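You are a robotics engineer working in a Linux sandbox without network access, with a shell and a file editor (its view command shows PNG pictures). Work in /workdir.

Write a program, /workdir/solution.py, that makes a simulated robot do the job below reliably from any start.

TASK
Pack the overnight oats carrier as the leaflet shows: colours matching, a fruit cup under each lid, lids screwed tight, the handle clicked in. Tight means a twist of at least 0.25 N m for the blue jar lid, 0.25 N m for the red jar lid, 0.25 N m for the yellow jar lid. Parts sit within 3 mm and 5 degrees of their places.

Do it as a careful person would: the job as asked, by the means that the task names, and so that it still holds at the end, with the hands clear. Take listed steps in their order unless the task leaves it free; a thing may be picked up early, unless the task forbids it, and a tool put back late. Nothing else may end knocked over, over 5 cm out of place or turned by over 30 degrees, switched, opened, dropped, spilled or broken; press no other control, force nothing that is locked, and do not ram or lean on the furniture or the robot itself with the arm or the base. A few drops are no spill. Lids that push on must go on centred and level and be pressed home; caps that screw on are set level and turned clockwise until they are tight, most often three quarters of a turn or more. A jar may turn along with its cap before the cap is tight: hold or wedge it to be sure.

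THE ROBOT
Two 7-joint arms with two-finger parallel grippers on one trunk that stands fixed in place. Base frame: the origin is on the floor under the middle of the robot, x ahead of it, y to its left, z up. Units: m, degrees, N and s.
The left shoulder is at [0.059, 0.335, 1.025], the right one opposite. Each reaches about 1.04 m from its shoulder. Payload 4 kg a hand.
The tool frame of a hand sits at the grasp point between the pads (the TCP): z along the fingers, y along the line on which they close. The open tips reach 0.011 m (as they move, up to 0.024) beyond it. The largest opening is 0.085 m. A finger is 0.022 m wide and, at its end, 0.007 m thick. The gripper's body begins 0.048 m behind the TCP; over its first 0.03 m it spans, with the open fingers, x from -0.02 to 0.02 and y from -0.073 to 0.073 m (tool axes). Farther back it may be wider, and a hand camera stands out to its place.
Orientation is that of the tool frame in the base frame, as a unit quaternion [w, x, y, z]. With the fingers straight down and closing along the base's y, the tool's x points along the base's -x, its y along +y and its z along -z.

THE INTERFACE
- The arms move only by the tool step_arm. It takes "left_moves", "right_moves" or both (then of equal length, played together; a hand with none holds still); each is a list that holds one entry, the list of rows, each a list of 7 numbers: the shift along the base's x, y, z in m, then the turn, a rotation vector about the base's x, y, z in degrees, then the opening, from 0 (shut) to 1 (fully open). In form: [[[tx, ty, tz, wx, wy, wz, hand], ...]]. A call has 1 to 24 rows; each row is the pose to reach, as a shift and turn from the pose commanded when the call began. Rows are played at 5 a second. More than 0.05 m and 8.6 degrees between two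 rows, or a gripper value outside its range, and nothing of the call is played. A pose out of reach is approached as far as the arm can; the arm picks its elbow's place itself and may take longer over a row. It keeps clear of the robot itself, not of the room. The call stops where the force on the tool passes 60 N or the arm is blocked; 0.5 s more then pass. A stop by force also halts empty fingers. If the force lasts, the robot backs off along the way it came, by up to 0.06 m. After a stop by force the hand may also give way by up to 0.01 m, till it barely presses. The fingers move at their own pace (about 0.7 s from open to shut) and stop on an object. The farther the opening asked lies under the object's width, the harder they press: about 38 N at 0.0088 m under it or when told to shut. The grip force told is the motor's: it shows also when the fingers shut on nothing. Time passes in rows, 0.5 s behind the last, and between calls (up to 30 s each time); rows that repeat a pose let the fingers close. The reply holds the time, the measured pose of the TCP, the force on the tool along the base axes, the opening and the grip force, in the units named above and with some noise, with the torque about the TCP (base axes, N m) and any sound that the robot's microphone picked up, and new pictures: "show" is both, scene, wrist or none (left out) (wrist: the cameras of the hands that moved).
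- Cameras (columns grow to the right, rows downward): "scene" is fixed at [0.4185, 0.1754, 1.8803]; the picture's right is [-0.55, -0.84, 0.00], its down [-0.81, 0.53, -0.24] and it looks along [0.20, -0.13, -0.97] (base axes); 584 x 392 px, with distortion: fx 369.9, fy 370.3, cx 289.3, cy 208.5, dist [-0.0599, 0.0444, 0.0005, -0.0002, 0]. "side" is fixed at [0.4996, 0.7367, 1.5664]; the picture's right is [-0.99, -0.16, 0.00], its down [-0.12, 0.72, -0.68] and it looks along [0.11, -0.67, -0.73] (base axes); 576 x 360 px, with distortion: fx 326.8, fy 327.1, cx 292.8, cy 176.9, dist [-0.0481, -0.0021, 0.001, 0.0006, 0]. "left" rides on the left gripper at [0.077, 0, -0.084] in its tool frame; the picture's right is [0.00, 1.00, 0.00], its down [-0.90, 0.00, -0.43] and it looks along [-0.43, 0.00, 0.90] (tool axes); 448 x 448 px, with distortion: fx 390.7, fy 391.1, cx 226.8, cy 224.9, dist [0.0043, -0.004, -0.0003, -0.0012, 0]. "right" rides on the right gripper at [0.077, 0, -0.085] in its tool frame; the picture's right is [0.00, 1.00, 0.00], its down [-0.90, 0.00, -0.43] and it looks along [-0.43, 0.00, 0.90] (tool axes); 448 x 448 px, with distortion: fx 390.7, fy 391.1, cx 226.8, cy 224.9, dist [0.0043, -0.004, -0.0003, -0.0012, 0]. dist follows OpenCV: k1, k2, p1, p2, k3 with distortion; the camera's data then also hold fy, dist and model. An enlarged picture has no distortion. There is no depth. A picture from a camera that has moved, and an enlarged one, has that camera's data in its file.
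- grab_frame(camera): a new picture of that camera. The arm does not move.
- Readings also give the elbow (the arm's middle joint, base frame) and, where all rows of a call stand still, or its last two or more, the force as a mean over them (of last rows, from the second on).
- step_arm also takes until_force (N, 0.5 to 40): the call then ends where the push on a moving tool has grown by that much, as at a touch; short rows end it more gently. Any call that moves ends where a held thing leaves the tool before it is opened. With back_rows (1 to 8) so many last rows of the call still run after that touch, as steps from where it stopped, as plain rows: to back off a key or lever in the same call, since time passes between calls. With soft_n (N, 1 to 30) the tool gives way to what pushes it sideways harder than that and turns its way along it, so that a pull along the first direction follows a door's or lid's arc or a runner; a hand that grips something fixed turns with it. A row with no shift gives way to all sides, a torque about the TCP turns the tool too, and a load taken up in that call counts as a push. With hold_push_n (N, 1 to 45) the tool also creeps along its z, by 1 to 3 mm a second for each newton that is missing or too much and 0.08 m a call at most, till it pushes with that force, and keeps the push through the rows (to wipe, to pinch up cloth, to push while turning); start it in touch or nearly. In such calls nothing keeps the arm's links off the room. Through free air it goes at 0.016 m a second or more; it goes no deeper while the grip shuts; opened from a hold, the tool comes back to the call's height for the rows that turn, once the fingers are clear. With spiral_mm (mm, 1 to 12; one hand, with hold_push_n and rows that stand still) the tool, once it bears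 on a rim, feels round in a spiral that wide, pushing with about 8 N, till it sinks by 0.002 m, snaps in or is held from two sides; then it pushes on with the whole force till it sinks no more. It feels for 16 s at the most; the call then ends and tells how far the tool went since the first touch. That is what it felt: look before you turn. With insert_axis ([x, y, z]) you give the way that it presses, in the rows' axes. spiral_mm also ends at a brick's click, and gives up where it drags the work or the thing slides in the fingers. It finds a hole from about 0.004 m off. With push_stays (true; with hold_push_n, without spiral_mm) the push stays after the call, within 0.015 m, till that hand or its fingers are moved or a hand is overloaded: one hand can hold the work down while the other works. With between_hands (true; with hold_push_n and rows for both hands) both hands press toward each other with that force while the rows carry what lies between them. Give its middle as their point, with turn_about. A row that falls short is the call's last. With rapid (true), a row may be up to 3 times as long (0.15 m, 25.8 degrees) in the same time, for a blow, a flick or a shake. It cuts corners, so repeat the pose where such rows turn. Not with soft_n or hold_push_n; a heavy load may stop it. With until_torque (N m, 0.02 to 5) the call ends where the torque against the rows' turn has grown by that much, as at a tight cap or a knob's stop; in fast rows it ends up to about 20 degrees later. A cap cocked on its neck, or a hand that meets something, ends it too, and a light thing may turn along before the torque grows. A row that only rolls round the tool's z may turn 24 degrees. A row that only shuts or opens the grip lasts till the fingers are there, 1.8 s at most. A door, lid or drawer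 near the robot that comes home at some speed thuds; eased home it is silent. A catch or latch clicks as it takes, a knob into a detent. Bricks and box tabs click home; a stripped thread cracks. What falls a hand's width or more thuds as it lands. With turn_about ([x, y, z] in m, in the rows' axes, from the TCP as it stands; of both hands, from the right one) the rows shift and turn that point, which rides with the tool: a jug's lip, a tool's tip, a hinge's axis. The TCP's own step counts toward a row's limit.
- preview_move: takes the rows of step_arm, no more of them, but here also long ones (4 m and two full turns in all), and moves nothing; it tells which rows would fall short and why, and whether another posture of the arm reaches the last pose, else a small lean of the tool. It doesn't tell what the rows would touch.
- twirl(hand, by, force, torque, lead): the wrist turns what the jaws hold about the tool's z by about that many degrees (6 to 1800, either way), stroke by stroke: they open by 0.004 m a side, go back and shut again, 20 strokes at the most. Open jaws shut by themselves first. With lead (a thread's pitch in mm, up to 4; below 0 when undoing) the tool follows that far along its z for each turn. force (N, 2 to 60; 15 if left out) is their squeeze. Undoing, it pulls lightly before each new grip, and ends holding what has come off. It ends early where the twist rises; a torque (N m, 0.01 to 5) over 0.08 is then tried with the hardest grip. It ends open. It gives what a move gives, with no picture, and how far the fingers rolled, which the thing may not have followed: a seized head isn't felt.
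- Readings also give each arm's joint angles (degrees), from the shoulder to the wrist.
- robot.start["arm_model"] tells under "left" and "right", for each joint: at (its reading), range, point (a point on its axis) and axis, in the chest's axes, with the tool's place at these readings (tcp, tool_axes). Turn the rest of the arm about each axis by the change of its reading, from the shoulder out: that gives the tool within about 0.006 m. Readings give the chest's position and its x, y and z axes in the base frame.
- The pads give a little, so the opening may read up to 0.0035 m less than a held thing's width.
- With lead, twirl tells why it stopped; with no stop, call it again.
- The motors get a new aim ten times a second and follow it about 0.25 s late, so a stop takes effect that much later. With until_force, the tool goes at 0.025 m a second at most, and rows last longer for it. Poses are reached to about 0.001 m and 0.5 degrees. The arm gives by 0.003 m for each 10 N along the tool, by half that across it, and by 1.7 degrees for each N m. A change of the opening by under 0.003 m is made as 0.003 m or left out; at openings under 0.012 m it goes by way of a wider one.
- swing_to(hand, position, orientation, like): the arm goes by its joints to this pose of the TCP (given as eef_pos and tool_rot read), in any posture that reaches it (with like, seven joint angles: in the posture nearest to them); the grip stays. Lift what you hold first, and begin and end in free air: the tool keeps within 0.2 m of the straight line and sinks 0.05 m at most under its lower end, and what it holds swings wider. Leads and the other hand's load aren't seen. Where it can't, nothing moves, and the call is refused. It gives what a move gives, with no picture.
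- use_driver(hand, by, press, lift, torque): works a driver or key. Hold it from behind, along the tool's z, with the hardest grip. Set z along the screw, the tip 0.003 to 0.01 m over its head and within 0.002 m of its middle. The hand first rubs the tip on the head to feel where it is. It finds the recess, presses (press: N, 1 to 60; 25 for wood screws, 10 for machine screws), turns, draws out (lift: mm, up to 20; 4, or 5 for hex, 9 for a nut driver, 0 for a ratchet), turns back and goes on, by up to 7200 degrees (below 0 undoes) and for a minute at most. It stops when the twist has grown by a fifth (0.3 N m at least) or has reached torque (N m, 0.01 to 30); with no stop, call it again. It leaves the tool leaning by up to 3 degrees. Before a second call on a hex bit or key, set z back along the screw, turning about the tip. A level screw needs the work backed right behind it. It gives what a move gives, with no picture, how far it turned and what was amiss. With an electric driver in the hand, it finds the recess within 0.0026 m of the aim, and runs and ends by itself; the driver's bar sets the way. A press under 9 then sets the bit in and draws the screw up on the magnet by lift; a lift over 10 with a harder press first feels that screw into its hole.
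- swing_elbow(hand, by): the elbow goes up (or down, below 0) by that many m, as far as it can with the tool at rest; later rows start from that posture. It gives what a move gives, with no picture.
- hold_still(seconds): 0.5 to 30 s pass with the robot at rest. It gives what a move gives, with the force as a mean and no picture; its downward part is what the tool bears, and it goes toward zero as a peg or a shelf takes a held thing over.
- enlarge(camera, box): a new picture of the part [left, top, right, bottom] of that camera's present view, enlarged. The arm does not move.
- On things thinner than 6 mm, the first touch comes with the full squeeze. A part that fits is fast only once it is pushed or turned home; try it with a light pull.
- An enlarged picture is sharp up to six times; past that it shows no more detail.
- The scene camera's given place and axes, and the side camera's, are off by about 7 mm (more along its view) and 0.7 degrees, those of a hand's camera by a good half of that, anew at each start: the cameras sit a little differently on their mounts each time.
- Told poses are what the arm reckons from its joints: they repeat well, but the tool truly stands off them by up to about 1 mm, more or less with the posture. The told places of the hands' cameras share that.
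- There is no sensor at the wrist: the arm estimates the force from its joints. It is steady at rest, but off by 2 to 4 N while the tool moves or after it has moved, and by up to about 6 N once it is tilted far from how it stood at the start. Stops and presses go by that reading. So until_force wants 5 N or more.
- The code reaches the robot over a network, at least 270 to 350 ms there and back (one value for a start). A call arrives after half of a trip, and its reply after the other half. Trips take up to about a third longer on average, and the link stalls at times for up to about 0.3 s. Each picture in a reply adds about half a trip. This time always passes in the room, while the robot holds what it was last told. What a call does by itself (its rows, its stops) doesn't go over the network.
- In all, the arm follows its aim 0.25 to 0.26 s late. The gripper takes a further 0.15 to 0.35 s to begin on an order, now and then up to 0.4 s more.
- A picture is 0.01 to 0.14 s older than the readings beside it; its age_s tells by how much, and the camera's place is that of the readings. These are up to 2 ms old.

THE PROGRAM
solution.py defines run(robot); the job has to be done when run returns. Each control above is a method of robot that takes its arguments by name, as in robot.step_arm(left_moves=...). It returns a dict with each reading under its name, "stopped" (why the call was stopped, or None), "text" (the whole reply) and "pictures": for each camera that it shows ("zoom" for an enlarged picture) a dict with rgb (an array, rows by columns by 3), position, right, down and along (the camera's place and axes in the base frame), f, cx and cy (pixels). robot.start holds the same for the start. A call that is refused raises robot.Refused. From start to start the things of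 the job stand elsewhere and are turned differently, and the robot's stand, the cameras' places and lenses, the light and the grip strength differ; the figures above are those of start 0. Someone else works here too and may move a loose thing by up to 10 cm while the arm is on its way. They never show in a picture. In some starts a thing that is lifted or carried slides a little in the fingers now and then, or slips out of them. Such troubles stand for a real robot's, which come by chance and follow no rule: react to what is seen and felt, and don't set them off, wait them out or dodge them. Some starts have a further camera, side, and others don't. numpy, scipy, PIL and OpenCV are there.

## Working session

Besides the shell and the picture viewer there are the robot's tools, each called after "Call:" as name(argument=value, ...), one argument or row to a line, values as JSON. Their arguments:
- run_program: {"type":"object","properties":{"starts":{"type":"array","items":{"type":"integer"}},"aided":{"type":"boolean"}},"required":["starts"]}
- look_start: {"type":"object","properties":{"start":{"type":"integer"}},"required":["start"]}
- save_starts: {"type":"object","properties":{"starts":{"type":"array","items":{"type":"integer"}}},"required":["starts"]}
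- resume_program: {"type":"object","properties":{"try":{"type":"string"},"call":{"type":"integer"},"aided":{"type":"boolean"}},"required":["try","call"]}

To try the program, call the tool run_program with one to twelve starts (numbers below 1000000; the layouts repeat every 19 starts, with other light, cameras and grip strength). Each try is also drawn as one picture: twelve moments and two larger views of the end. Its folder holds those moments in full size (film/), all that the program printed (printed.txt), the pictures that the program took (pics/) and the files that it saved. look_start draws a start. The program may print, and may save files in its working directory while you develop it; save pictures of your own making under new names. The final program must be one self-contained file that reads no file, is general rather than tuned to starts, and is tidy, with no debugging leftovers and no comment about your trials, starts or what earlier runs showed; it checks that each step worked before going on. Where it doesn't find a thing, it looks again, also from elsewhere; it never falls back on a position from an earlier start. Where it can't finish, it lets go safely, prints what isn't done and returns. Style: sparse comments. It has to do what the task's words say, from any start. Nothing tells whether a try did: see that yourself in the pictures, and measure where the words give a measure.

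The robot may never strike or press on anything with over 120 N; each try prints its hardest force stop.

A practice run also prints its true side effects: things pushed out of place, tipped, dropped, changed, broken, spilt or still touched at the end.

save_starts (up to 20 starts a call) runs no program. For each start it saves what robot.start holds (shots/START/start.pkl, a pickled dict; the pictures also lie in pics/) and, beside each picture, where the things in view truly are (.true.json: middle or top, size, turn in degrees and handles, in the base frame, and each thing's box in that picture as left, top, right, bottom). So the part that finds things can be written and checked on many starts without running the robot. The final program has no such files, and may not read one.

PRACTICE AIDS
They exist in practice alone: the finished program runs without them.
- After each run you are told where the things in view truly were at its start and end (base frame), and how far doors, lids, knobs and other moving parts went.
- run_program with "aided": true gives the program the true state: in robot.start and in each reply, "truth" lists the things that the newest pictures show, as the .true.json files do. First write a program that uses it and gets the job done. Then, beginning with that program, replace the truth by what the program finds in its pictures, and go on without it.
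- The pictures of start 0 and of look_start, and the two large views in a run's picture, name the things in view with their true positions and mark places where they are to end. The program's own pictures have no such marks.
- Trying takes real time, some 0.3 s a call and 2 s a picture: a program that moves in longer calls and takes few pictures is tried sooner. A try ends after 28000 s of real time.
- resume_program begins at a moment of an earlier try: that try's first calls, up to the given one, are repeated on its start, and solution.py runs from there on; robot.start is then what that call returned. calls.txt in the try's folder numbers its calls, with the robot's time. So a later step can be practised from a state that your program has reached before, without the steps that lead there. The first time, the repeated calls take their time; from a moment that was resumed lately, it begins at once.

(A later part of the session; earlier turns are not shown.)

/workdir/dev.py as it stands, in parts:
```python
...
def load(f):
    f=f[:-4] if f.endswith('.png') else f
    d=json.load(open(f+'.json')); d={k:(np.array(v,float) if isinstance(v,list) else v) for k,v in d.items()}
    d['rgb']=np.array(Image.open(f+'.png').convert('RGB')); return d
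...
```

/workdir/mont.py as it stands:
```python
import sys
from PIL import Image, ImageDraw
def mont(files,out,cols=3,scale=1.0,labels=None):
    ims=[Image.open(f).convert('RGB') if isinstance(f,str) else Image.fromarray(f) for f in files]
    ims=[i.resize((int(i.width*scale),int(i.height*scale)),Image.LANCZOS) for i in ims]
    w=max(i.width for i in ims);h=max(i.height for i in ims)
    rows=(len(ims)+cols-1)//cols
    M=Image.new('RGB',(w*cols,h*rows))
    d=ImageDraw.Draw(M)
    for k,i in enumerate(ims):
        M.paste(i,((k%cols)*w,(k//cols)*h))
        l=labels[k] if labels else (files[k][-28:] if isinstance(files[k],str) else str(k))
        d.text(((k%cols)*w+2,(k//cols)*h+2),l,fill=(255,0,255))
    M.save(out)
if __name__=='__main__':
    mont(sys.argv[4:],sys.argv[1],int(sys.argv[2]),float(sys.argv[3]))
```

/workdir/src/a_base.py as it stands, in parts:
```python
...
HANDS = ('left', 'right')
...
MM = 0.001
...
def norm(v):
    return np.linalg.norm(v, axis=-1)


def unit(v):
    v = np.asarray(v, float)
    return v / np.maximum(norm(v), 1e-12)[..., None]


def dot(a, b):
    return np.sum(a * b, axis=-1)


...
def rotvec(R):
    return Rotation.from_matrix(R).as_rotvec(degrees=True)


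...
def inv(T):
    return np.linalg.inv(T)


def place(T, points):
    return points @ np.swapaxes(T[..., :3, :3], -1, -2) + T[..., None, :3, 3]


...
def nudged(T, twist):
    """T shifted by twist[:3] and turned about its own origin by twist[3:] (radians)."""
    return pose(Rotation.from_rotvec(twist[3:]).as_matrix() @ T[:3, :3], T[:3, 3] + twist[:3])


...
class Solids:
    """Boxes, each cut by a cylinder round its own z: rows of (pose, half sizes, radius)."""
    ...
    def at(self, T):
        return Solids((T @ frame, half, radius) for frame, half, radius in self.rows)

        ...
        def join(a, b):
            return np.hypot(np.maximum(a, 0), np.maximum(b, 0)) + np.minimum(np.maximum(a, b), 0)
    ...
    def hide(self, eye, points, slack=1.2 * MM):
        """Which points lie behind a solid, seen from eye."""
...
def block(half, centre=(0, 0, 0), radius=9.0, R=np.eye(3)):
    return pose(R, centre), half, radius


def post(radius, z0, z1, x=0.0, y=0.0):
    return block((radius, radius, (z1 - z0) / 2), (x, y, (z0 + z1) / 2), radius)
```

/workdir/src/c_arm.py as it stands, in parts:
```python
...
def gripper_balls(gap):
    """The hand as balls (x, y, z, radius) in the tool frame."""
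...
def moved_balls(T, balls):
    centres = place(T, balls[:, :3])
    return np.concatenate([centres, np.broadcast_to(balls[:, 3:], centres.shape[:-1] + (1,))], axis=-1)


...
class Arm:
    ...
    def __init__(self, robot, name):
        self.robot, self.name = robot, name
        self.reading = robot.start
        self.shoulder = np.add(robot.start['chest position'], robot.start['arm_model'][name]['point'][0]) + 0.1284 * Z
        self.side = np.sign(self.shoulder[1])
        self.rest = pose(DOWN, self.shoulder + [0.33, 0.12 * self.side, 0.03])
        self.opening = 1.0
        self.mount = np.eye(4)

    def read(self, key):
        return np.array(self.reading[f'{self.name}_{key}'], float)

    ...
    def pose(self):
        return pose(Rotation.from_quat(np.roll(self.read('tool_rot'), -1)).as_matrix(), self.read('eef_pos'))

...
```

View /workdir/v/a.png

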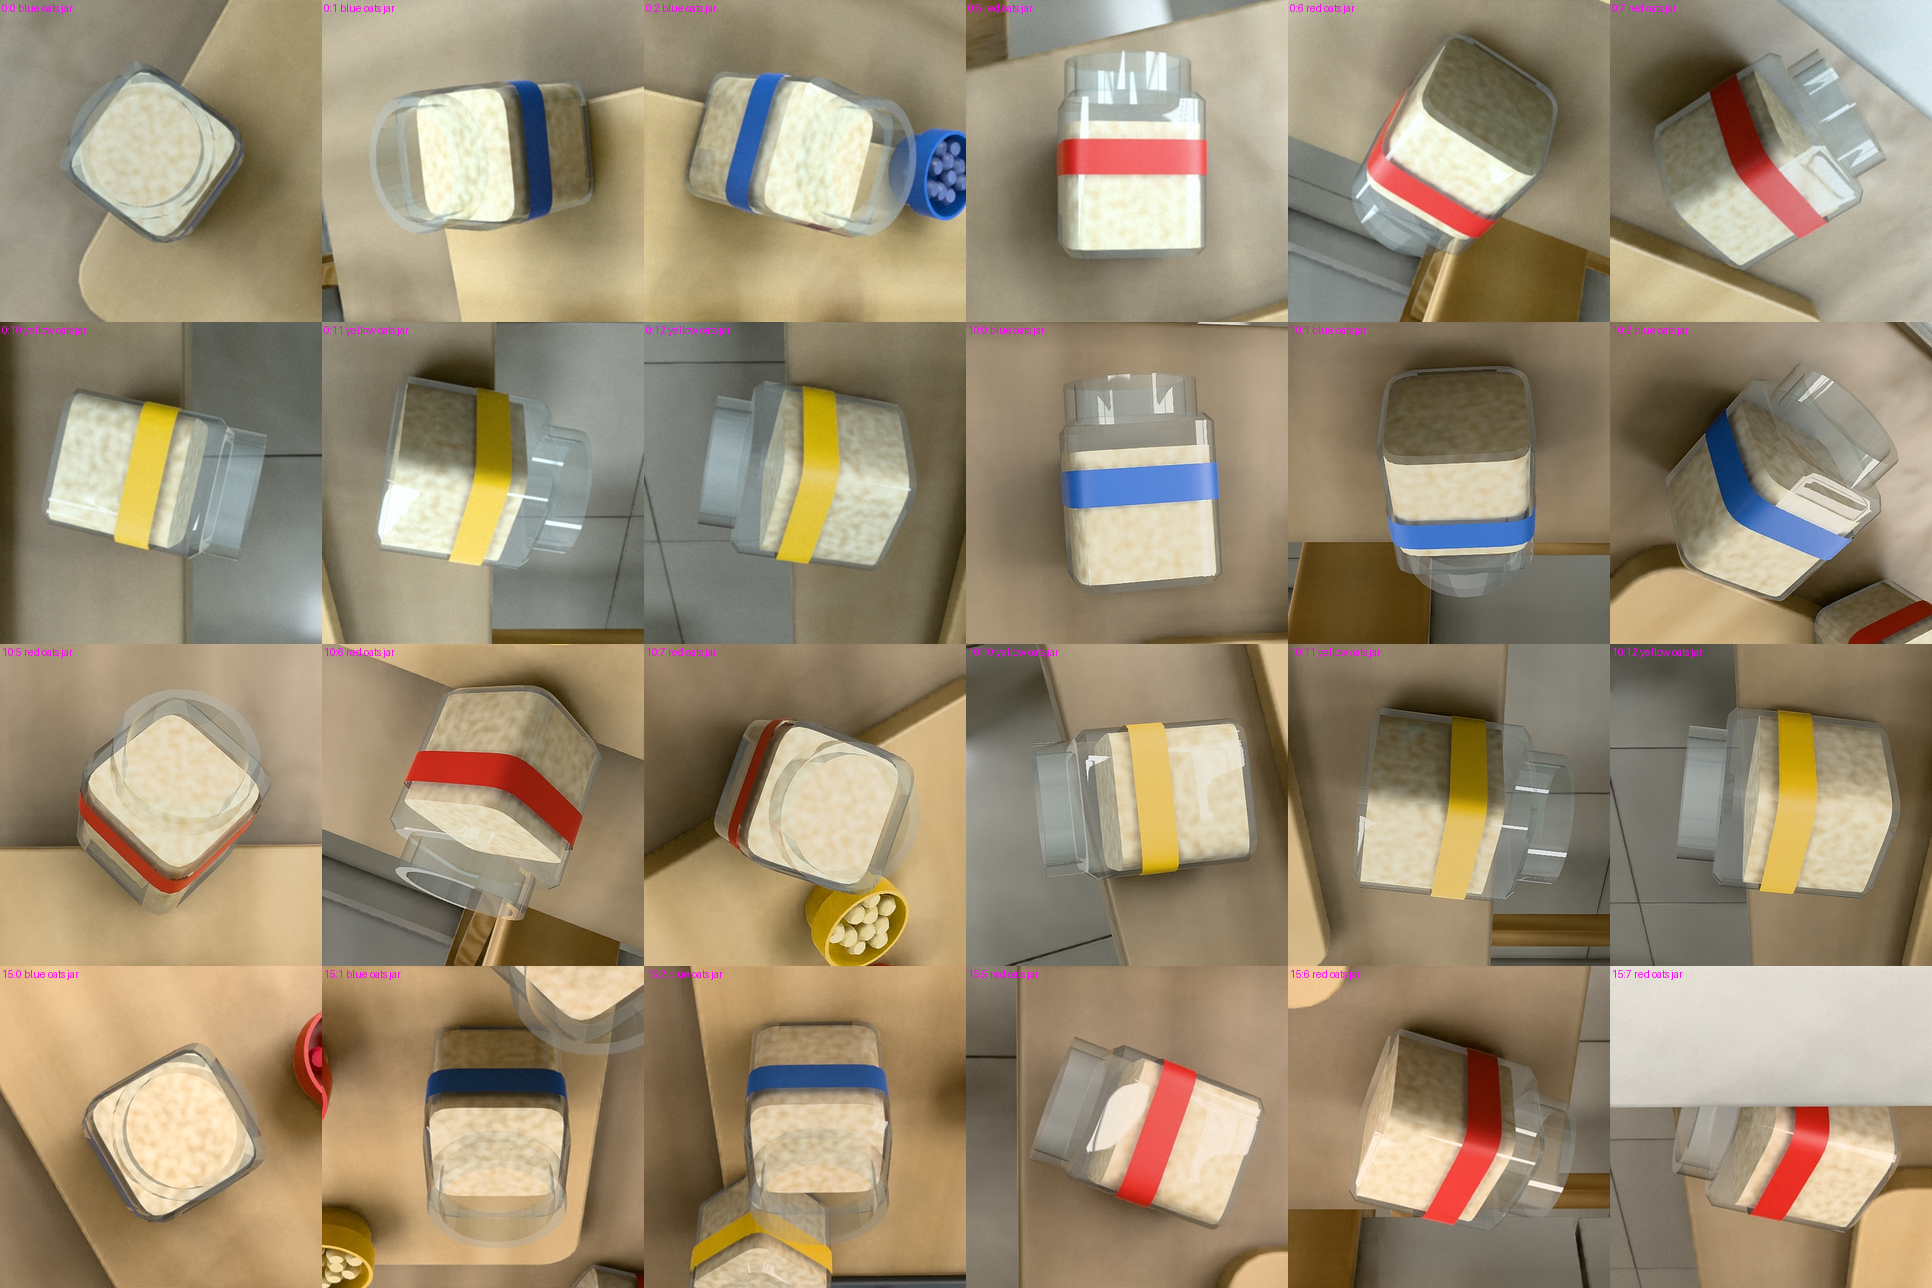

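```bash
cd /workdir; cat > src/b_vision.py <<'E'
# ---------------------------------------------------------------- outlines and their fit to pictures

PLAIN, RED, BLUE, YELLOW, CYAN, GREY, LIGHT, DARK = range(8)
COLOURS = {'blue': BLUE, 'red': RED, 'yellow': YELLOW}
# Columns of an edge table: point, tangent, normals of both faces, outward direction, tint, crease flag.
POINT, TANGENT, FACE_A, FACE_B, OUT = (slice(i, i + 3) for i in range(0, 15, 3))
TINT, CREASE = 15, 16


def rounded(hx, hy, r, x=0.0, y=0.0, n=5):
    """Corners of a rounded rectangle, anticlockwise."""
    corners = []
    for k, (sx, sy) in enumerate(((1, 1), (-1, 1), (-1, -1), (1, -1))):
        a = np.radians(90 * k + np.linspace(0, 90, n + 1))
        corners += list(np.c_[x + sx * (hx - r) + r * np.cos(a), y + sy * (hy - r) + r * np.sin(a)])
    return np.array(corners)


def box(hx, hy, x=0.0, y=0.0):
    return np.array([(x + hx, y + hy), (x - hx, y + hy), (x - hx, y - hy), (x + hx, y - hy)])


def oval(rx, ry=None, x=0.0, y=0.0, n=40):
    a = np.linspace(0, 2 * np.pi, n, endpoint=False)
    return np.c_[x + rx * np.cos(a), y + (ry or rx) * np.sin(a)]


def edge_rows(*columns):
    n = len(columns[0])
    return np.hstack([np.broadcast_to(c, (n, 3 if i < 5 else 1)) for i, c in enumerate(columns)])


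def wall_normals(shape):
    sides = np.c_[np.roll(shape, -1, 0) - shape, np.zeros(len(shape))]
    return sides, unit(np.cross(sides, Z))


def rim(shape, z, up, tint, crease=False, hollow=False, painted=False, step=2.5 * MM):
    """The edge where a prism's wall meets its top (up 1) or bottom (up -1)."""
    sides, normals = wall_normals(shape)
    counts = np.maximum(1, np.round(norm(sides) / step)).astype(int)
    i = np.repeat(np.arange(len(shape)), counts)
    t = np.concatenate([(np.arange(c) + 0.5) / c for c in counts])[:, None]
    wall = normals[i] * (-1 if hollow else 1)
    points = np.c_[shape, np.full(len(shape), z)][i] + sides[i] * t
    if painted:
        return edge_rows(points, unit(sides[i]), wall, 0 * Z, up * Z, tint, 0)
    return edge_rows(points, unit(sides[i]), wall, up * Z, wall + up * Z, tint, crease)


def flanks(shape, z0, z1, tint, crease=False, step=2.5 * MM):
    """The upright edges of a prism."""
    after = wall_normals(shape)[1]
    before = np.roll(after, 1, 0)
    n = max(2, round((z1 - z0) / step))
    return np.vstack([edge_rows(np.c_[shape, np.full(len(shape), z)], Z, before, after, before + after, tint, crease)
                      for z in z0 + (z1 - z0) * (np.arange(n) + 0.5) / n])


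def prism(shape, z0, z1, tint, crease=False):
    return np.vstack([rim(shape, z0, -1, tint), rim(shape, z1, 1, tint, crease), flanks(shape, z0, z1, tint)])


def moved_edges(T, edges):
    out = edges.copy()
    out[:, :15] = (edges[:, :15].reshape(-1, 5, 3) @ T[:3, :3].T).reshape(-1, 15)
    out[:, POINT] += T[:3, 3]
    return out


def ramp(value, low, high):
    return np.clip((value - low) / (high - low), 0, 1)


class View:
    """An enlarged picture from a hand camera, with how much each pixel looks like each tint."""

    def __init__(self, picture, arm):
        self.arm, self.tool = arm, arm.pose
        self.told = pose(np.column_stack([picture[k] for k in ('right', 'down', 'along')]), picture['position'])
        self.f, self.centre = picture['f'], np.array([picture['cx'], picture['cy']])
        self.rgb = cv2.GaussianBlur(picture['rgb'].astype(np.float32), (0, 0), 0.7)
        self.size = np.array(self.rgb.shape[1::-1])
        red, green, blue = np.moveaxis(np.log(cv2.GaussianBlur(self.rgb, (0, 0), 0.6) + 15), -1, 0)
        u, v = red - green, blue - green
        yellow = -v - 1.7 * u
        wood = (u > 0) & (u < 0.35) & (v < -0.08) & (v > -0.6)
        if wood.mean() > 0.05:
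            yellow -= np.clip(np.percentile(yellow[wood], 65), -0.15, 0.2)
        self.tints = np.array([0 * u, ramp(u + 0.3 * np.minimum(v, 0), 0.35, 0.6), ramp(v - 0.3 * u, 0.22, 0.42),
                               ramp(np.minimum(yellow, -v - 0.2), 0.12, 0.32), ramp(-u - np.maximum(v, 0), 0.15, 0.3),
                               ramp(v - u, -0.26, -0.14)])
        self.gap = arm.gap
        self.recalibrate()

    def recalibrate(self):
        self.pose = self.told @ self.arm.mount
        self.eye = self.pose[:3, 3]
        self.clear = np.ones(self.size[::-1], np.uint8)
        balls = moved_balls(self.tool, gripper_balls(self.gap))
        for centre, depth, radius in zip(*self.project(balls[:, :3]), balls[:, 3]):
            if depth > 0.045:
                cv2.circle(self.clear, tuple(centre.astype(int)), int(self.f * (radius * 1.1 + 1.5 * MM) / depth), 0, -1)

    def project(self, points, camera=None):
        camera = self.pose if camera is None else camera
        c = (points - camera[:3, 3]) @ camera[:3, :3]
        return c[..., :2] / np.maximum(c[..., 2:], 1e-3) * self.f + self.centre, c[..., 2]

    def on_level(self, pixel, z):
        ray = self.pose[:3, :3] @ np.r_[(pixel - self.centre) / self.f, 1]
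        return self.eye + ray * (z - self.eye[2]) / ray[2]

    def shows(self, points, border=4):
        pixels, depth = self.project(points)
        inside = np.all((pixels > border) & (pixels < self.size - 1 - border), axis=-1) & (depth > 0.03)
        column, row = np.clip(pixels, 0, self.size - 1).astype(int).T
        return inside & (self.clear[row, column] > 0)

    def visible(self, edges, solids):
        """The edges that this view should show."""
        sight = unit(self.eye - edges[:, POINT])
        a, b = dot(sight, edges[:, FACE_A]), dot(sight, edges[:, FACE_B])
        crease = (a > 0.1) & (b > 0.1) & (edges[:, CREASE] > 0)
        painted = ~edges[:, FACE_B].any(axis=1)
        edges = edges.copy()
        edges[crease, TINT] = PLAIN
        edges = edges[np.where(painted, a > 0.2, (a > 0) != (b > 0)) | crease]
        edges = edges[self.shows(edges[:, POINT])]
        return edges[~solids.hide(self.eye, edges[:, POINT])]

    def match(self, edges, reach):
        """Search across each edge; gives normals, found pixels, weights and m per pixel."""
        pixels, depth = self.project(edges[:, POINT])
        tangent = unit(self.project(edges[:, POINT] + MM * edges[:, TANGENT])[0] - pixels)
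        normal = tangent[:, ::-1] * [1, -1]
        normal *= np.where(dot(self.project(edges[:, POINT] + MM * edges[:, OUT])[0] - pixels, normal) < 0, -1, 1)[:, None]
        scale = np.median(depth) / self.f
        span = int(np.clip(reach / scale, 3, 70))
        steps = np.arange(-span - 3, span + 4)
        grid = (pixels[:, None] + normal[:, None] * steps[:, None]).astype(np.float32)

        def sample(image):
            return sum(cv2.remap(image, (grid + k * tangent[:, None]).astype(np.float32), None, cv2.INTER_LINEAR,
                                 borderMode=cv2.BORDER_REPLICATE) for k in (-1.5, 0, 1.5)) / 3
        profile = sample(self.rgb)
        change = (profile[:, 4:-2] - profile[:, 2:-4]) / 2
        slope = norm(change)
        tint = edges[:, TINT].astype(int)
        fall = np.ones_like(slope)
        for t in np.unique(tint):
            if t in (LIGHT, DARK):
                fall[tint == t] = change[tint == t].sum(-1) * (1 if t == DARK else -1) > 0
            elif t != PLAIN:
                p = sample(self.tints[t])[tint == t]
                fall[tint == t] = (p[:, :-6] + p[:, 1:-5] - p[:, 5:-1] - p[:, 6:]) / 2
        peak = np.zeros_like(slope, bool)
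        peak[:, 1:-1] = (slope[:, 1:-1] >= slope[:, :-2]) & (slope[:, 1:-1] > slope[:, 2:])
        free = cv2.remap(self.clear, grid[:, 3:-3], None, cv2.INTER_NEAREST) > 0
        score = (peak & free & (fall > 0.3) & (slope > 3.5)) * np.minimum(fall, 0.7) * np.sqrt(slope)
        score = score * np.exp(-0.7 * (steps[3:-3] / span) ** 2)
        best, row = np.clip(score.argmax(1), 1, 2 * span - 1), np.arange(len(edges))
        a, b, c = slope[row, best - 1], slope[row, best], slope[row, best + 1]
        offset = best - span + np.clip(0.5 * (a - c) / np.minimum(a - 2 * b + c, -1e-6), -1, 1)
        weight = (score[row, best] > 0) * np.where((tint == PLAIN) | (tint >= LIGHT), np.minimum(b / 20, 0.6), 1)
        return normal, pixels + normal * offset[:, None], weight, scale


class Fit:
    """A fitted pose with, for each view, how many coloured and plain edges were due and found."""

    def __init__(self, T, counts):
        self.pose, self.counts = T, np.array(counts, float).reshape(-1, 4)
        self.due, self.found, plain_due, plain_found = self.counts.sum(0)
        self.share = self.found / (self.due + 5)
        self.score = (self.found + plain_found) / (self.due + plain_due + 10)


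def fit_outline(shape, T, views, others, reaches, spread=(0.03, 0.03, 0.03, 30, 30, 30), axes=np.eye(3)):
    """Move T till the shape's edges lie on the pictures'; spread holds it near T along axes."""
    start, frame = T, np.kron(np.eye(2), axes.T)
    stiffness = frame.T @ np.diag(np.r_[spread[:3], np.radians(spread[3:])] ** -2.0) @ frame
    counts = []
    for reach in reaches:
        solids, seen = others + shape.sight_blocks.at(T), []
        for view in views:
            edges = view.visible(moved_edges(T, shape.edges), solids)
            coloured = (edges[:, TINT] > PLAIN) & (edges[:, TINT] < LIGHT)
            if reach > 3.5 * MM:
                edges, coloured = edges[coloured], coloured[coloured]
            seen.append((view, place(inv(T), edges[:, POINT]), coloured, *view.match(edges, reach)) if len(edges) else None)
        for _ in range(4):
            H, counts = stiffness.copy(), []
            g = stiffness @ np.r_[start[:3, 3] - T[:3, 3], np.radians(rotvec(start[:3, :3] @ T[:3, :3].T))]
            for entry in seen:
                if entry is None:
                    counts.append((0, 0, 0, 0))
                    continue
                view, local, coloured, normal, found, weight, scale = entry
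                points = place(T, local)
                pixels, depth = view.project(points)
                error = dot(found - pixels, normal) * scale
                along = np.c_[normal, -dot(normal, pixels - view.centre) / view.f] @ view.pose[:3, :3].T
                along *= (view.f * scale / np.maximum(depth, 0.02))[:, None]
                J = np.c_[along, np.cross(points - T[:3, 3], along)]
                w = weight / (1 + (error / max(reach / 3, 0.7 * scale)) ** 2) ** 2
                w *= 20 / max(len(w), 60) / (0.1 * MM + 0.3 * scale) ** 2
                H += J.T @ (J * w[:, None])
                g += J.T @ (w * error)
                hit = (weight > 0) & (np.abs(error) < 0.6 * MM + 0.9 * scale)
                counts.append((coloured.sum(), hit[coloured].sum(), (~coloured).sum(), hit[~coloured].sum()))
            T = nudged(T, np.linalg.solve(H, g))
    return Fit(T, counts)


E
cat > shapefit.py <<'E'
import pickle,sys
exec(''.join(open(f'src/{n}.py').read() for n in('a_base','b_vision','c_arm')))
from mont import mont
class FA:
    def __init__(s): s.mount=np.eye(4)
class Sh:
    def __init__(s,e,b): s.edges=e; s.sight_blocks=Solids(b)
def views_of(run,arms=None):
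    D=pickle.load(open(f'runs/{run}/log.pkl','rb')); arms=arms or {h:FA() for h in HANDS}; V=[]
    for l in D['log']:
        a=arms[l['hand']]; a.pose=l['tool']; a.gap=l['gap']; v=View(l['pic'],a); v.tag=l['tag']; v.hand=l['hand']; V.append(v)
    return V,arms,D['truth']
def draw(v,shape,T,others=Solids([]),im=None,k=2):
    im=cv2.resize(v.rgb.astype(np.uint8),None,fx=k,fy=k,interpolation=cv2.INTER_CUBIC) if im is None else im
    e=v.visible(moved_edges(T,shape.edges),others+shape.sight_blocks.at(T))
    if len(e):
        n,f,w,s=v.match(e,.0015); p=v.project(e[:,POINT])[0]
        for a,b,c in zip(p,f,w): cv2.circle(im,tuple(((a+.5)*k).astype(int)),1,(0,255,0) if c>0 and norm(a-b)*s<.0006+.9*s else (255,0,255),-1)
    return im
def carrier(p):
    p={k:v*MM for k,v in p.items()}; E=[];B=[]; S=9
    def walls(hx,hy,x,y,z,t,w):
        E.extend([rim(box(hx+w,hy+w,x,y),z,1,t,step=hx/5),rim(box(hx+w,hy+w,x,y),p['fl'],-1,t,step=hx/5),rim(box(hx,hy,x,y),z,1,t,hollow=True,step=hx/5),rim(box(hx,hy,x,y),p['fl'],-1,t,hollow=True,step=hx/5)])
        for s in(1,-1): B.extend([block((w/2,hy+w,z/2),(x+s*(hx+w/2),y,z/2)),block((hx+w,w/2,z/2),(x,y+s*(hy+w/2),z/2))])
    def tube(r,ri,x,y,z,t):
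        E.extend([rim(oval(r,r,x,y,24),z,1,t,step=S),rim(oval(r,r,x,y,24),p['fl'],-1,t,step=S),flanks(oval(r,r,x,y,24),p['fl'],z,t,step=(z-p['fl'])/6),rim(oval(ri,ri,x,y,24),z,1,LIGHT,crease=True,hollow=True,step=S)]); B.append(post(r,0,z,x,y))
    for t,k in((BLUE,1),(RED,0),(YELLOW,-1)):
        walls(p['ph'],p['ph'],p['px'],k*p['pitch'],p['pz'],t,p['w']); tube(p['tr'],p['ti'],p['tx'],k*p['pitch'],p['tz'],t)
    for k in(1,-1):
        walls(p['sa'],p['sb'],p['sx'],k*p['sy'],p['sz'],LIGHT,p['w']); tube(p['hr'],p['hi'],p['hx'],k*p['hy'],p['hz'],LIGHT)
    E.append(rim(box(p['a'],p['b']),p['fl'],1,DARK,step=p['a']/8)); E.append(rim(box(p['a'],p['b']),0,-1,DARK,step=p['a']/8))
    return Sh(np.vstack(E),B)
def joint(build,P,free,sets,reaches,calib=True,dof=range(6),perview=0):
    "sets: list of [views, T]; fits shape params, poses and camera mounts"
    dof=list(dof)
    for reach in reaches:
        sh=build(P); M=[]; arms=[]
        for si,(V,T) in enumerate(sets):
            for v in V:
                if v.arm not in arms: arms.append(v.arm)
                e=np.c_[moved_edges(T,sh.edges),np.arange(len(sh.edges))]
                e=v.visible(e,sh.sight_blocks.at(T))
                if reach>.0035: e=e[(e[:,TINT]>0)&(e[:,TINT]<LIGHT)]
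                if len(e)<5: continue
                n,f,w,s=v.match(e,reach); k=w>0
                M.append((si,v,e[k,-1].astype(int),n[k],f[k],w[k],s))
        nf=len(free); na=6*len(arms)*calib; nd=len(dof)
        def unpack(x):
            Q=dict(P); Q.update({k:P[k]+d for k,d in zip(free,x)})
            mounts={a:a.mount@nudged(np.eye(4),x[nf+6*i:nf+6*i+6]*MM) if calib else a.mount for i,a in enumerate(arms)}
            Ts=[]
            for i,(V,T) in enumerate(sets):
                tw=np.zeros(6); tw[dof]=x[nf+na+nd*i:nf+na+nd*i+nd]*MM; Ts.append(nudged(T,tw))
            return Q,mounts,Ts
        cache={}
        def res(x,split=False):
            Q,mounts,Ts=unpack(x); key=x[:nf].tobytes()
            if key not in cache: cache[key]=build(Q).edges[:,POINT] if nf else sh.edges[:,POINT]
            pts=cache[key]; assert len(pts)==len(sh.edges); out=[]
            pv=x[nf+na+nd*len(sets):].reshape(-1,3)
            for j,(si,v,i,n,f,w,s) in enumerate(M):
                out.append(np.sqrt(w)*dot(v.project(place(Ts[si],pts[i])+(pv[j]*MM if perview else 0),v.told@mounts[v.arm])[0]-f,n)*s/MM)
            if split: return out
            return np.concatenate(out+[x[:nf+na+nd*len(sets)]*.02,pv.ravel()*perview])
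        r=least_squares(res,np.zeros(nf+na+nd*len(sets)+3*len(M)*(perview>0)),loss='soft_l1',f_scale=max(reach/MM/8,.15),max_nfev=8,diff_step=None)
        P,mounts,Ts=unpack(r.x)
        for a in arms: a.mount=mounts[a]
        for S,T in zip(sets,Ts):
            S[1]=T
            for v in S[0]: v.recalibrate()
    return P,[round(float(np.median(np.abs(o))),2) for o in res(r.x,True)],r.x[nf+na+nd*len(sets):].reshape(-1,3)
CP=dict(fl=4,ph=26.25,px=-25,pitch=78,pz=24,w=3,tr=10.5,ti=6.7,tx=21,tz=34,sa=10.2,sb=36.2,sx=51,sy=48,sz=24,hr=10.3,hi=6.3,hx=-1.5,hy=121,hz=28,a=70,b=138)
E
cat > t1.py <<'E'
from shapefit import *
sets=[];AR={}
for s,y0 in((0,-.05),(10,.1),(15,.05),(2,0)):
    V,arms,tr=views_of(f'007_start{s}'); V=[v for v in V if v.tag=='cal']; AR[s]=arms
    S=[[V,pose(np.eye(3),(.661,y0,.754))]]
    P,r,_=joint(carrier,CP,[],S,(.008,.005,.003,.0015)); sets+=S
    print(s,r,S[0][1][:3,3].round(4),rotvec(S[0][1][:3,:3]).round(2),[(np.round(a.mount[:3,3]/MM,1),rotvec(a.mount[:3,:3]).round(2)) for a in arms.values()])
P,r,pv=joint(carrier,CP,[k for k in CP if k not in('pitch',)],sets,(.003,.002,.0012),perview=1)
print({k:round(float(v),2) for k,v in P.items()},r); print(pv.round(1).T)
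for V,T in sets: print(T[:3,3].round(4),rotvec(T[:3,:3]).round(2))
pickle.dump({s:{h:a.mount for h,a in arms.items()} for s,arms in AR.items()},open('mounts.pkl','wb'))
mont([draw(sets[i][0][j],carrier(P),sets[i][1]) for i,j in((0,0),(1,1),(2,7),(3,2))],'v/a.png',2)
E
time python3 t1.py
```

```text
0 [0.35, 0.3, 0.64, 0.42, 0.21, 0.26, 0.33, 0.89] [ 0.6625 -0.0497  0.7546] [ 0.28  0.41 -1.56] [(array([-1.1,  1.3, -5.7]), array([-0.45,  0.74,  1.61])), (array([4.8, 0.8, 0.4]), array([ 0.23, -0.02,  1.82]))]
10 [0.27, 0.25, 0.26, 0.24, 0.2, 0.19, 0.23] [0.6622 0.1006 0.7564] [-0.09 -0.34 -0.04] [(array([-0.1,  0.5,  1.3]), array([-0.2 , -0.34,  0.09])), (array([-1.4,  0.4,  9.4]), array([-0.13,  0.63, -0.25]))]
15 [0.41, 0.28, 0.34, 0.32, 0.17, 0.2, 0.25, 0.27] [0.6622 0.0505 0.7557] [ 0.04 -0.37  0.02] [(array([-3.1, -3.3, -6.9]), array([-0.52,  0.05,  0.26])), (array([ 2.2,  0.2, -2.9]), array([-0.16, -0.54, -0.2 ]))]
2 [0.36, 0.27, 0.34, 0.25, 0.27, 0.28, 0.22, 0.26] [6.637e-01 3.000e-04 7.551e-01] [ 0.02 -0.4  -0.35] [(array([-0.6, -1. ,  4.7]), array([-0.06,  0.09,  0.35])), (array([ 0.3,  2.5, -7.6]), array([-0.45, -0.08,  0.09]))]Traceback (most recent call last):
  File "/workdir/t1.py", line 8, in <module>
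    P,r,pv=joint(carrier,CP,[k for k in CP if k not in('pitch',)],sets,(.003,.002,.0012),perview=1)
           ~~~~~^^^^^^^^^^^^^^^^^^^^^^^^^^^^^^^^^^^^^^^^^^^^^^^^^^^^^^^^^^^^^^^^^^^^^^^^^^^^^^^^^^^
  File "/workdir/shapefit.py", line 65, in joint
    r=least_squares(res,np.zeros(nf+na+nd*len(sets)+3*len(M)*(perview>0)),loss='soft_l1',f_scale=max(reach/MM/8,.15),max_nfev=8,diff_step=None)
    return func(*args, **kwargs)
    result = trf(vector_fun.fun, vector_fun.jac, x0, f0, J0, lb, ub, ftol, xtol,
                 gtol, max_nfev, x_scale, loss_function, tr_solver,
                 tr_options.copy(), verbose, callback=callback_wrapped)
    return trf_no_bounds(
        fun, jac, x0, f0, J0, ftol, xtol, gtol, max_nfev, x_scale,
        loss_function, tr_solver, tr_options, verbose, callback=callback)
    f_new = fun(x_new)
    self._update_fun()
    ~~~~~~~~~~~~~~~~^^
    self.f = self.fun_wrapped(xp_copy(self.x))
             ~~~~~~~~~~~~~~~~^^^^^^^^^^^^^^^^^
    return np.atleast_1d(self.fun(x))
                         ~~~~~~~~^^^
    return self.f(x, *self.args, **self.kwargs)
           ~~~~~~^^^^^^^^^^^^^^^^^^^^^^^^^^^^^^
  File "/workdir/shapefit.py", line 59, in res
    pts=cache[key]; assert len(pts)==len(sh.edges); out=[]
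                           ^^^^^^^^^^^^^^^^^^^^^^^
AssertionError

real	0m5.089s
user	0m7.423s
sys	0m0.570s
```

View /workdir/v/a.png

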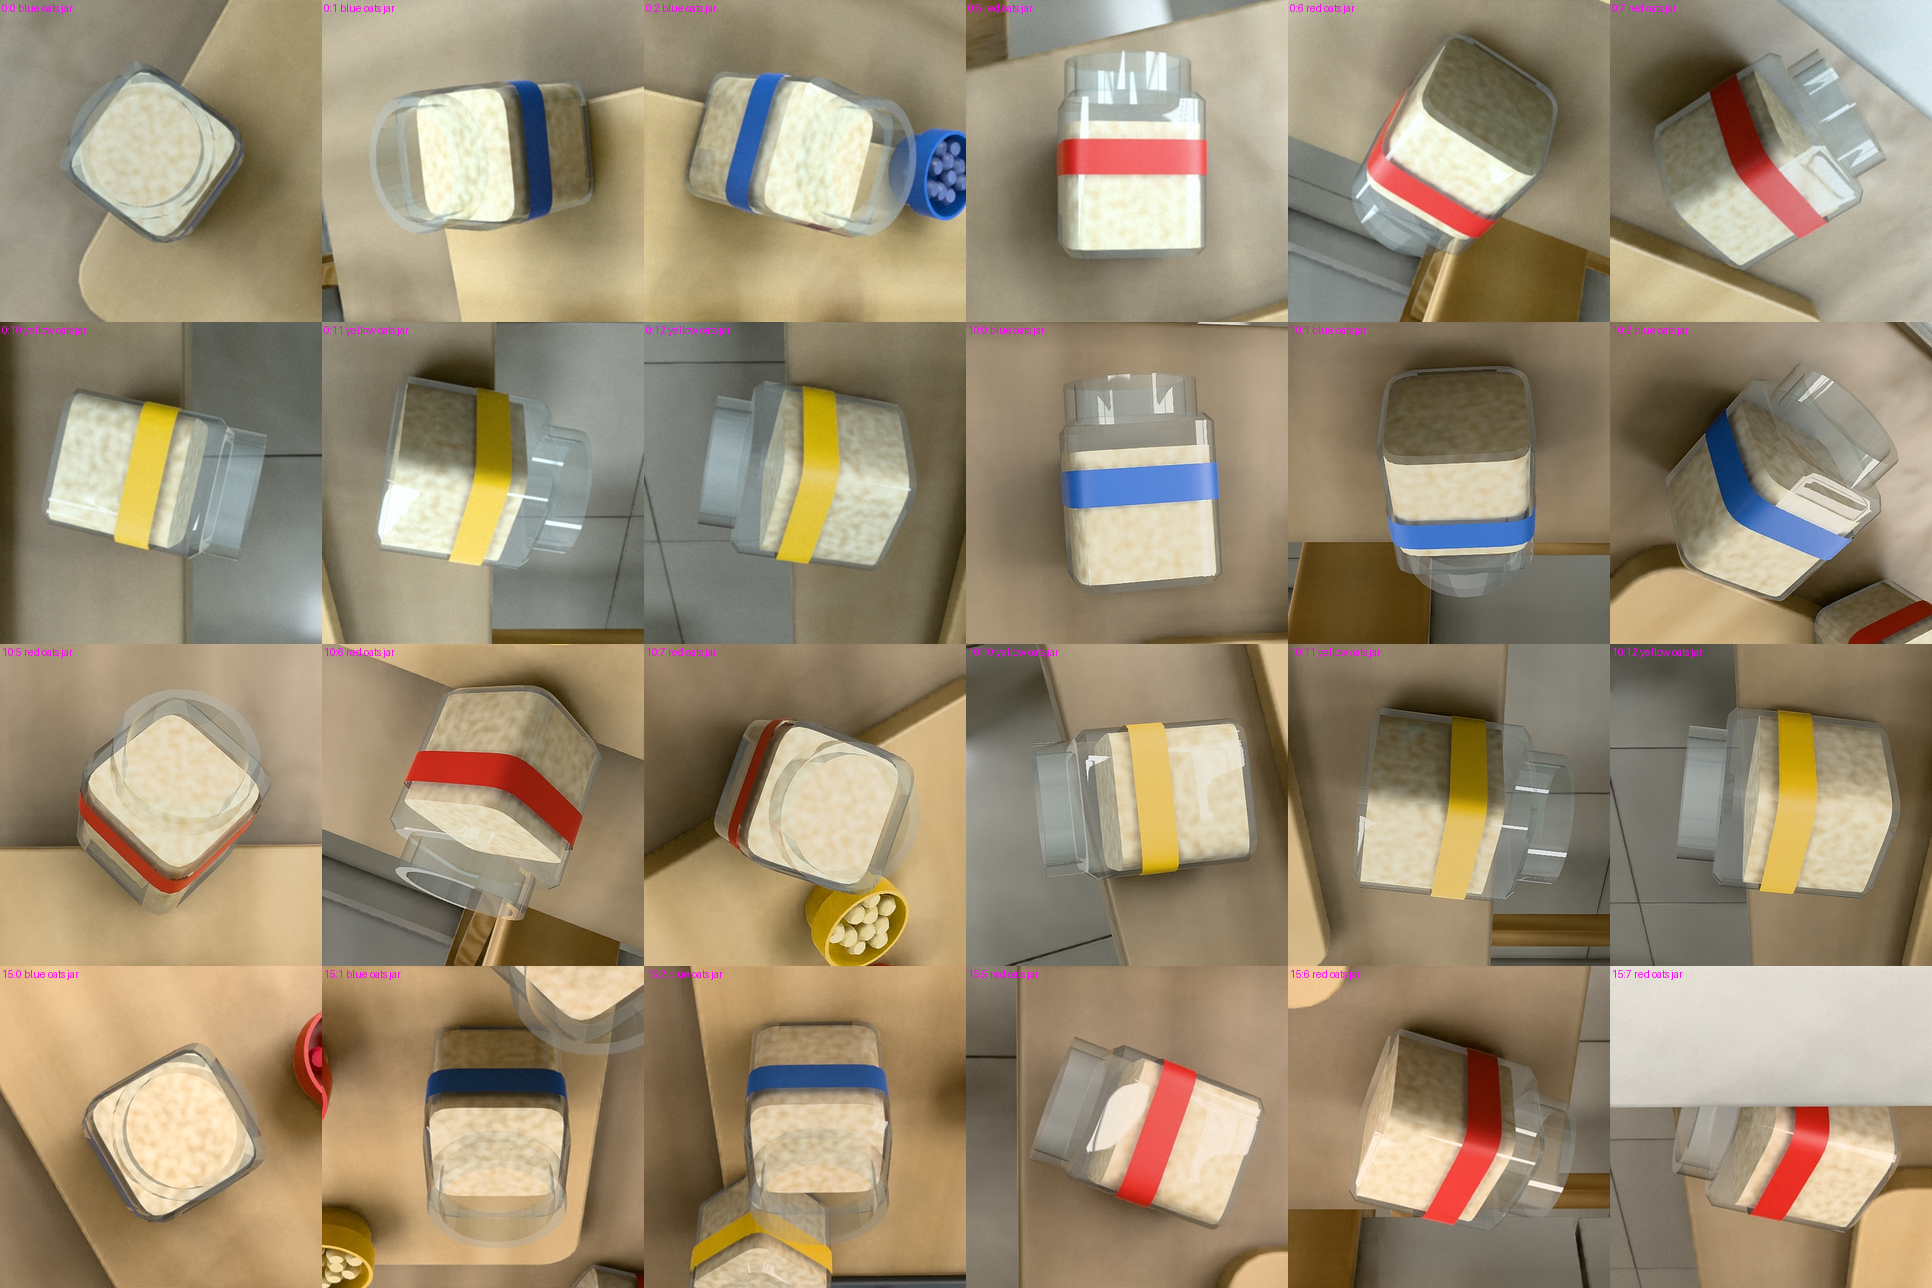

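```bash
cd /workdir && ls -la . src runs && wc -l src/*.py *.py && nproc && free -g
```

```text
.:
total 76
drwxr-xr-x  8 agent agent  4096 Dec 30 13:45 .
drwxr-xr-x 22 root  root   4096 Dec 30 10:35 ..
-rw-r--r--  1 agent agent  1568 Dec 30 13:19 dev.py
-rw-r--r--  1 agent agent   781 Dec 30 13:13 mont.py
-rw-r--r--  1 agent agent  2042 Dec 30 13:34 old_base.py
drwxr-xr-x  2 agent agent  4096 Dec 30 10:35 pics
drwxr-xr-x 15 agent agent  4096 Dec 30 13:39 runs
-rw-r--r--  1 agent agent  4562 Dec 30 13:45 shapefit.py
drwxr-xr-x 41 agent agent  4096 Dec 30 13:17 shots
-rw-r--r--  1 agent agent 15280 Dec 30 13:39 solution.py
drwxr-xr-x  2 agent agent  4096 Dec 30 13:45 src
drwxr-xr-x  3 agent agent  4096 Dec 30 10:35 start0
-rw-r--r--  1 agent agent   872 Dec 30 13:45 t1.py
drwxr-xr-x  2 agent agent  4096 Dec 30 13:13 v

runs:
total 60
drwxr-xr-x 15 agent agent 4096 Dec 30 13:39 .
drwxr-xr-x  8 agent agent 4096 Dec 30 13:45 ..
drwxr-xr-x  4 agent agent 4096 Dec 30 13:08 001_start0
drwxr-xr-x  4 agent agent 4096 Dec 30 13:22 004_start0
drwxr-xr-x  4 agent agent 4096 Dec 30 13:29 005_start0
drwxr-xr-x  4 agent agent 4096 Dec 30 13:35 006_start0
drwxr-xr-x  4 agent agent 4096 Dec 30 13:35 006_start10
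drwxr-xr-x  4 agent agent 4096 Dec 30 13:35 006_start15
drwxr-xr-x  4 agent agent 4096 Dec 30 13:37 007_start0
drwxr-xr-x  4 agent agent 4096 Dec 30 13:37 007_start10
drwxr-xr-x  4 agent agent 4096 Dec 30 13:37 007_start15
drwxr-xr-x  4 agent agent 4096 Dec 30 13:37 007_start2
drwxr-xr-x  4 agent agent 4096 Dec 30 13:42 008_start0
drwxr-xr-x  4 agent agent 4096 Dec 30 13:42 008_start10
drwxr-xr-x  4 agent agent 4096 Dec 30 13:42 008_start15

src:
total 36
drwxr-xr-x 2 agent agent  4096 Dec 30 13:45 .
drwxr-xr-x 8 agent agent  4096 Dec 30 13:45 ..
-rw-r--r-- 1 agent agent  5406 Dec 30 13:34 a_base.py
-rw-r--r-- 1 agent agent 10755 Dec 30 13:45 b_vision.py
-rw-r--r-- 1 agent agent  7408 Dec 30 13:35 c_arm.py
  154 src/a_base.py
  215 src/b_vision.py
  158 src/c_arm.py
   30 dev.py
   16 mont.py
   44 old_base.py
   72 shapefit.py
  355 solution.py
   12 t1.py
 1056 total
2
               total        used        free      shared  buff/cache   available
Mem:               3           0           3           0           0           3
Swap:              0           0           0
```

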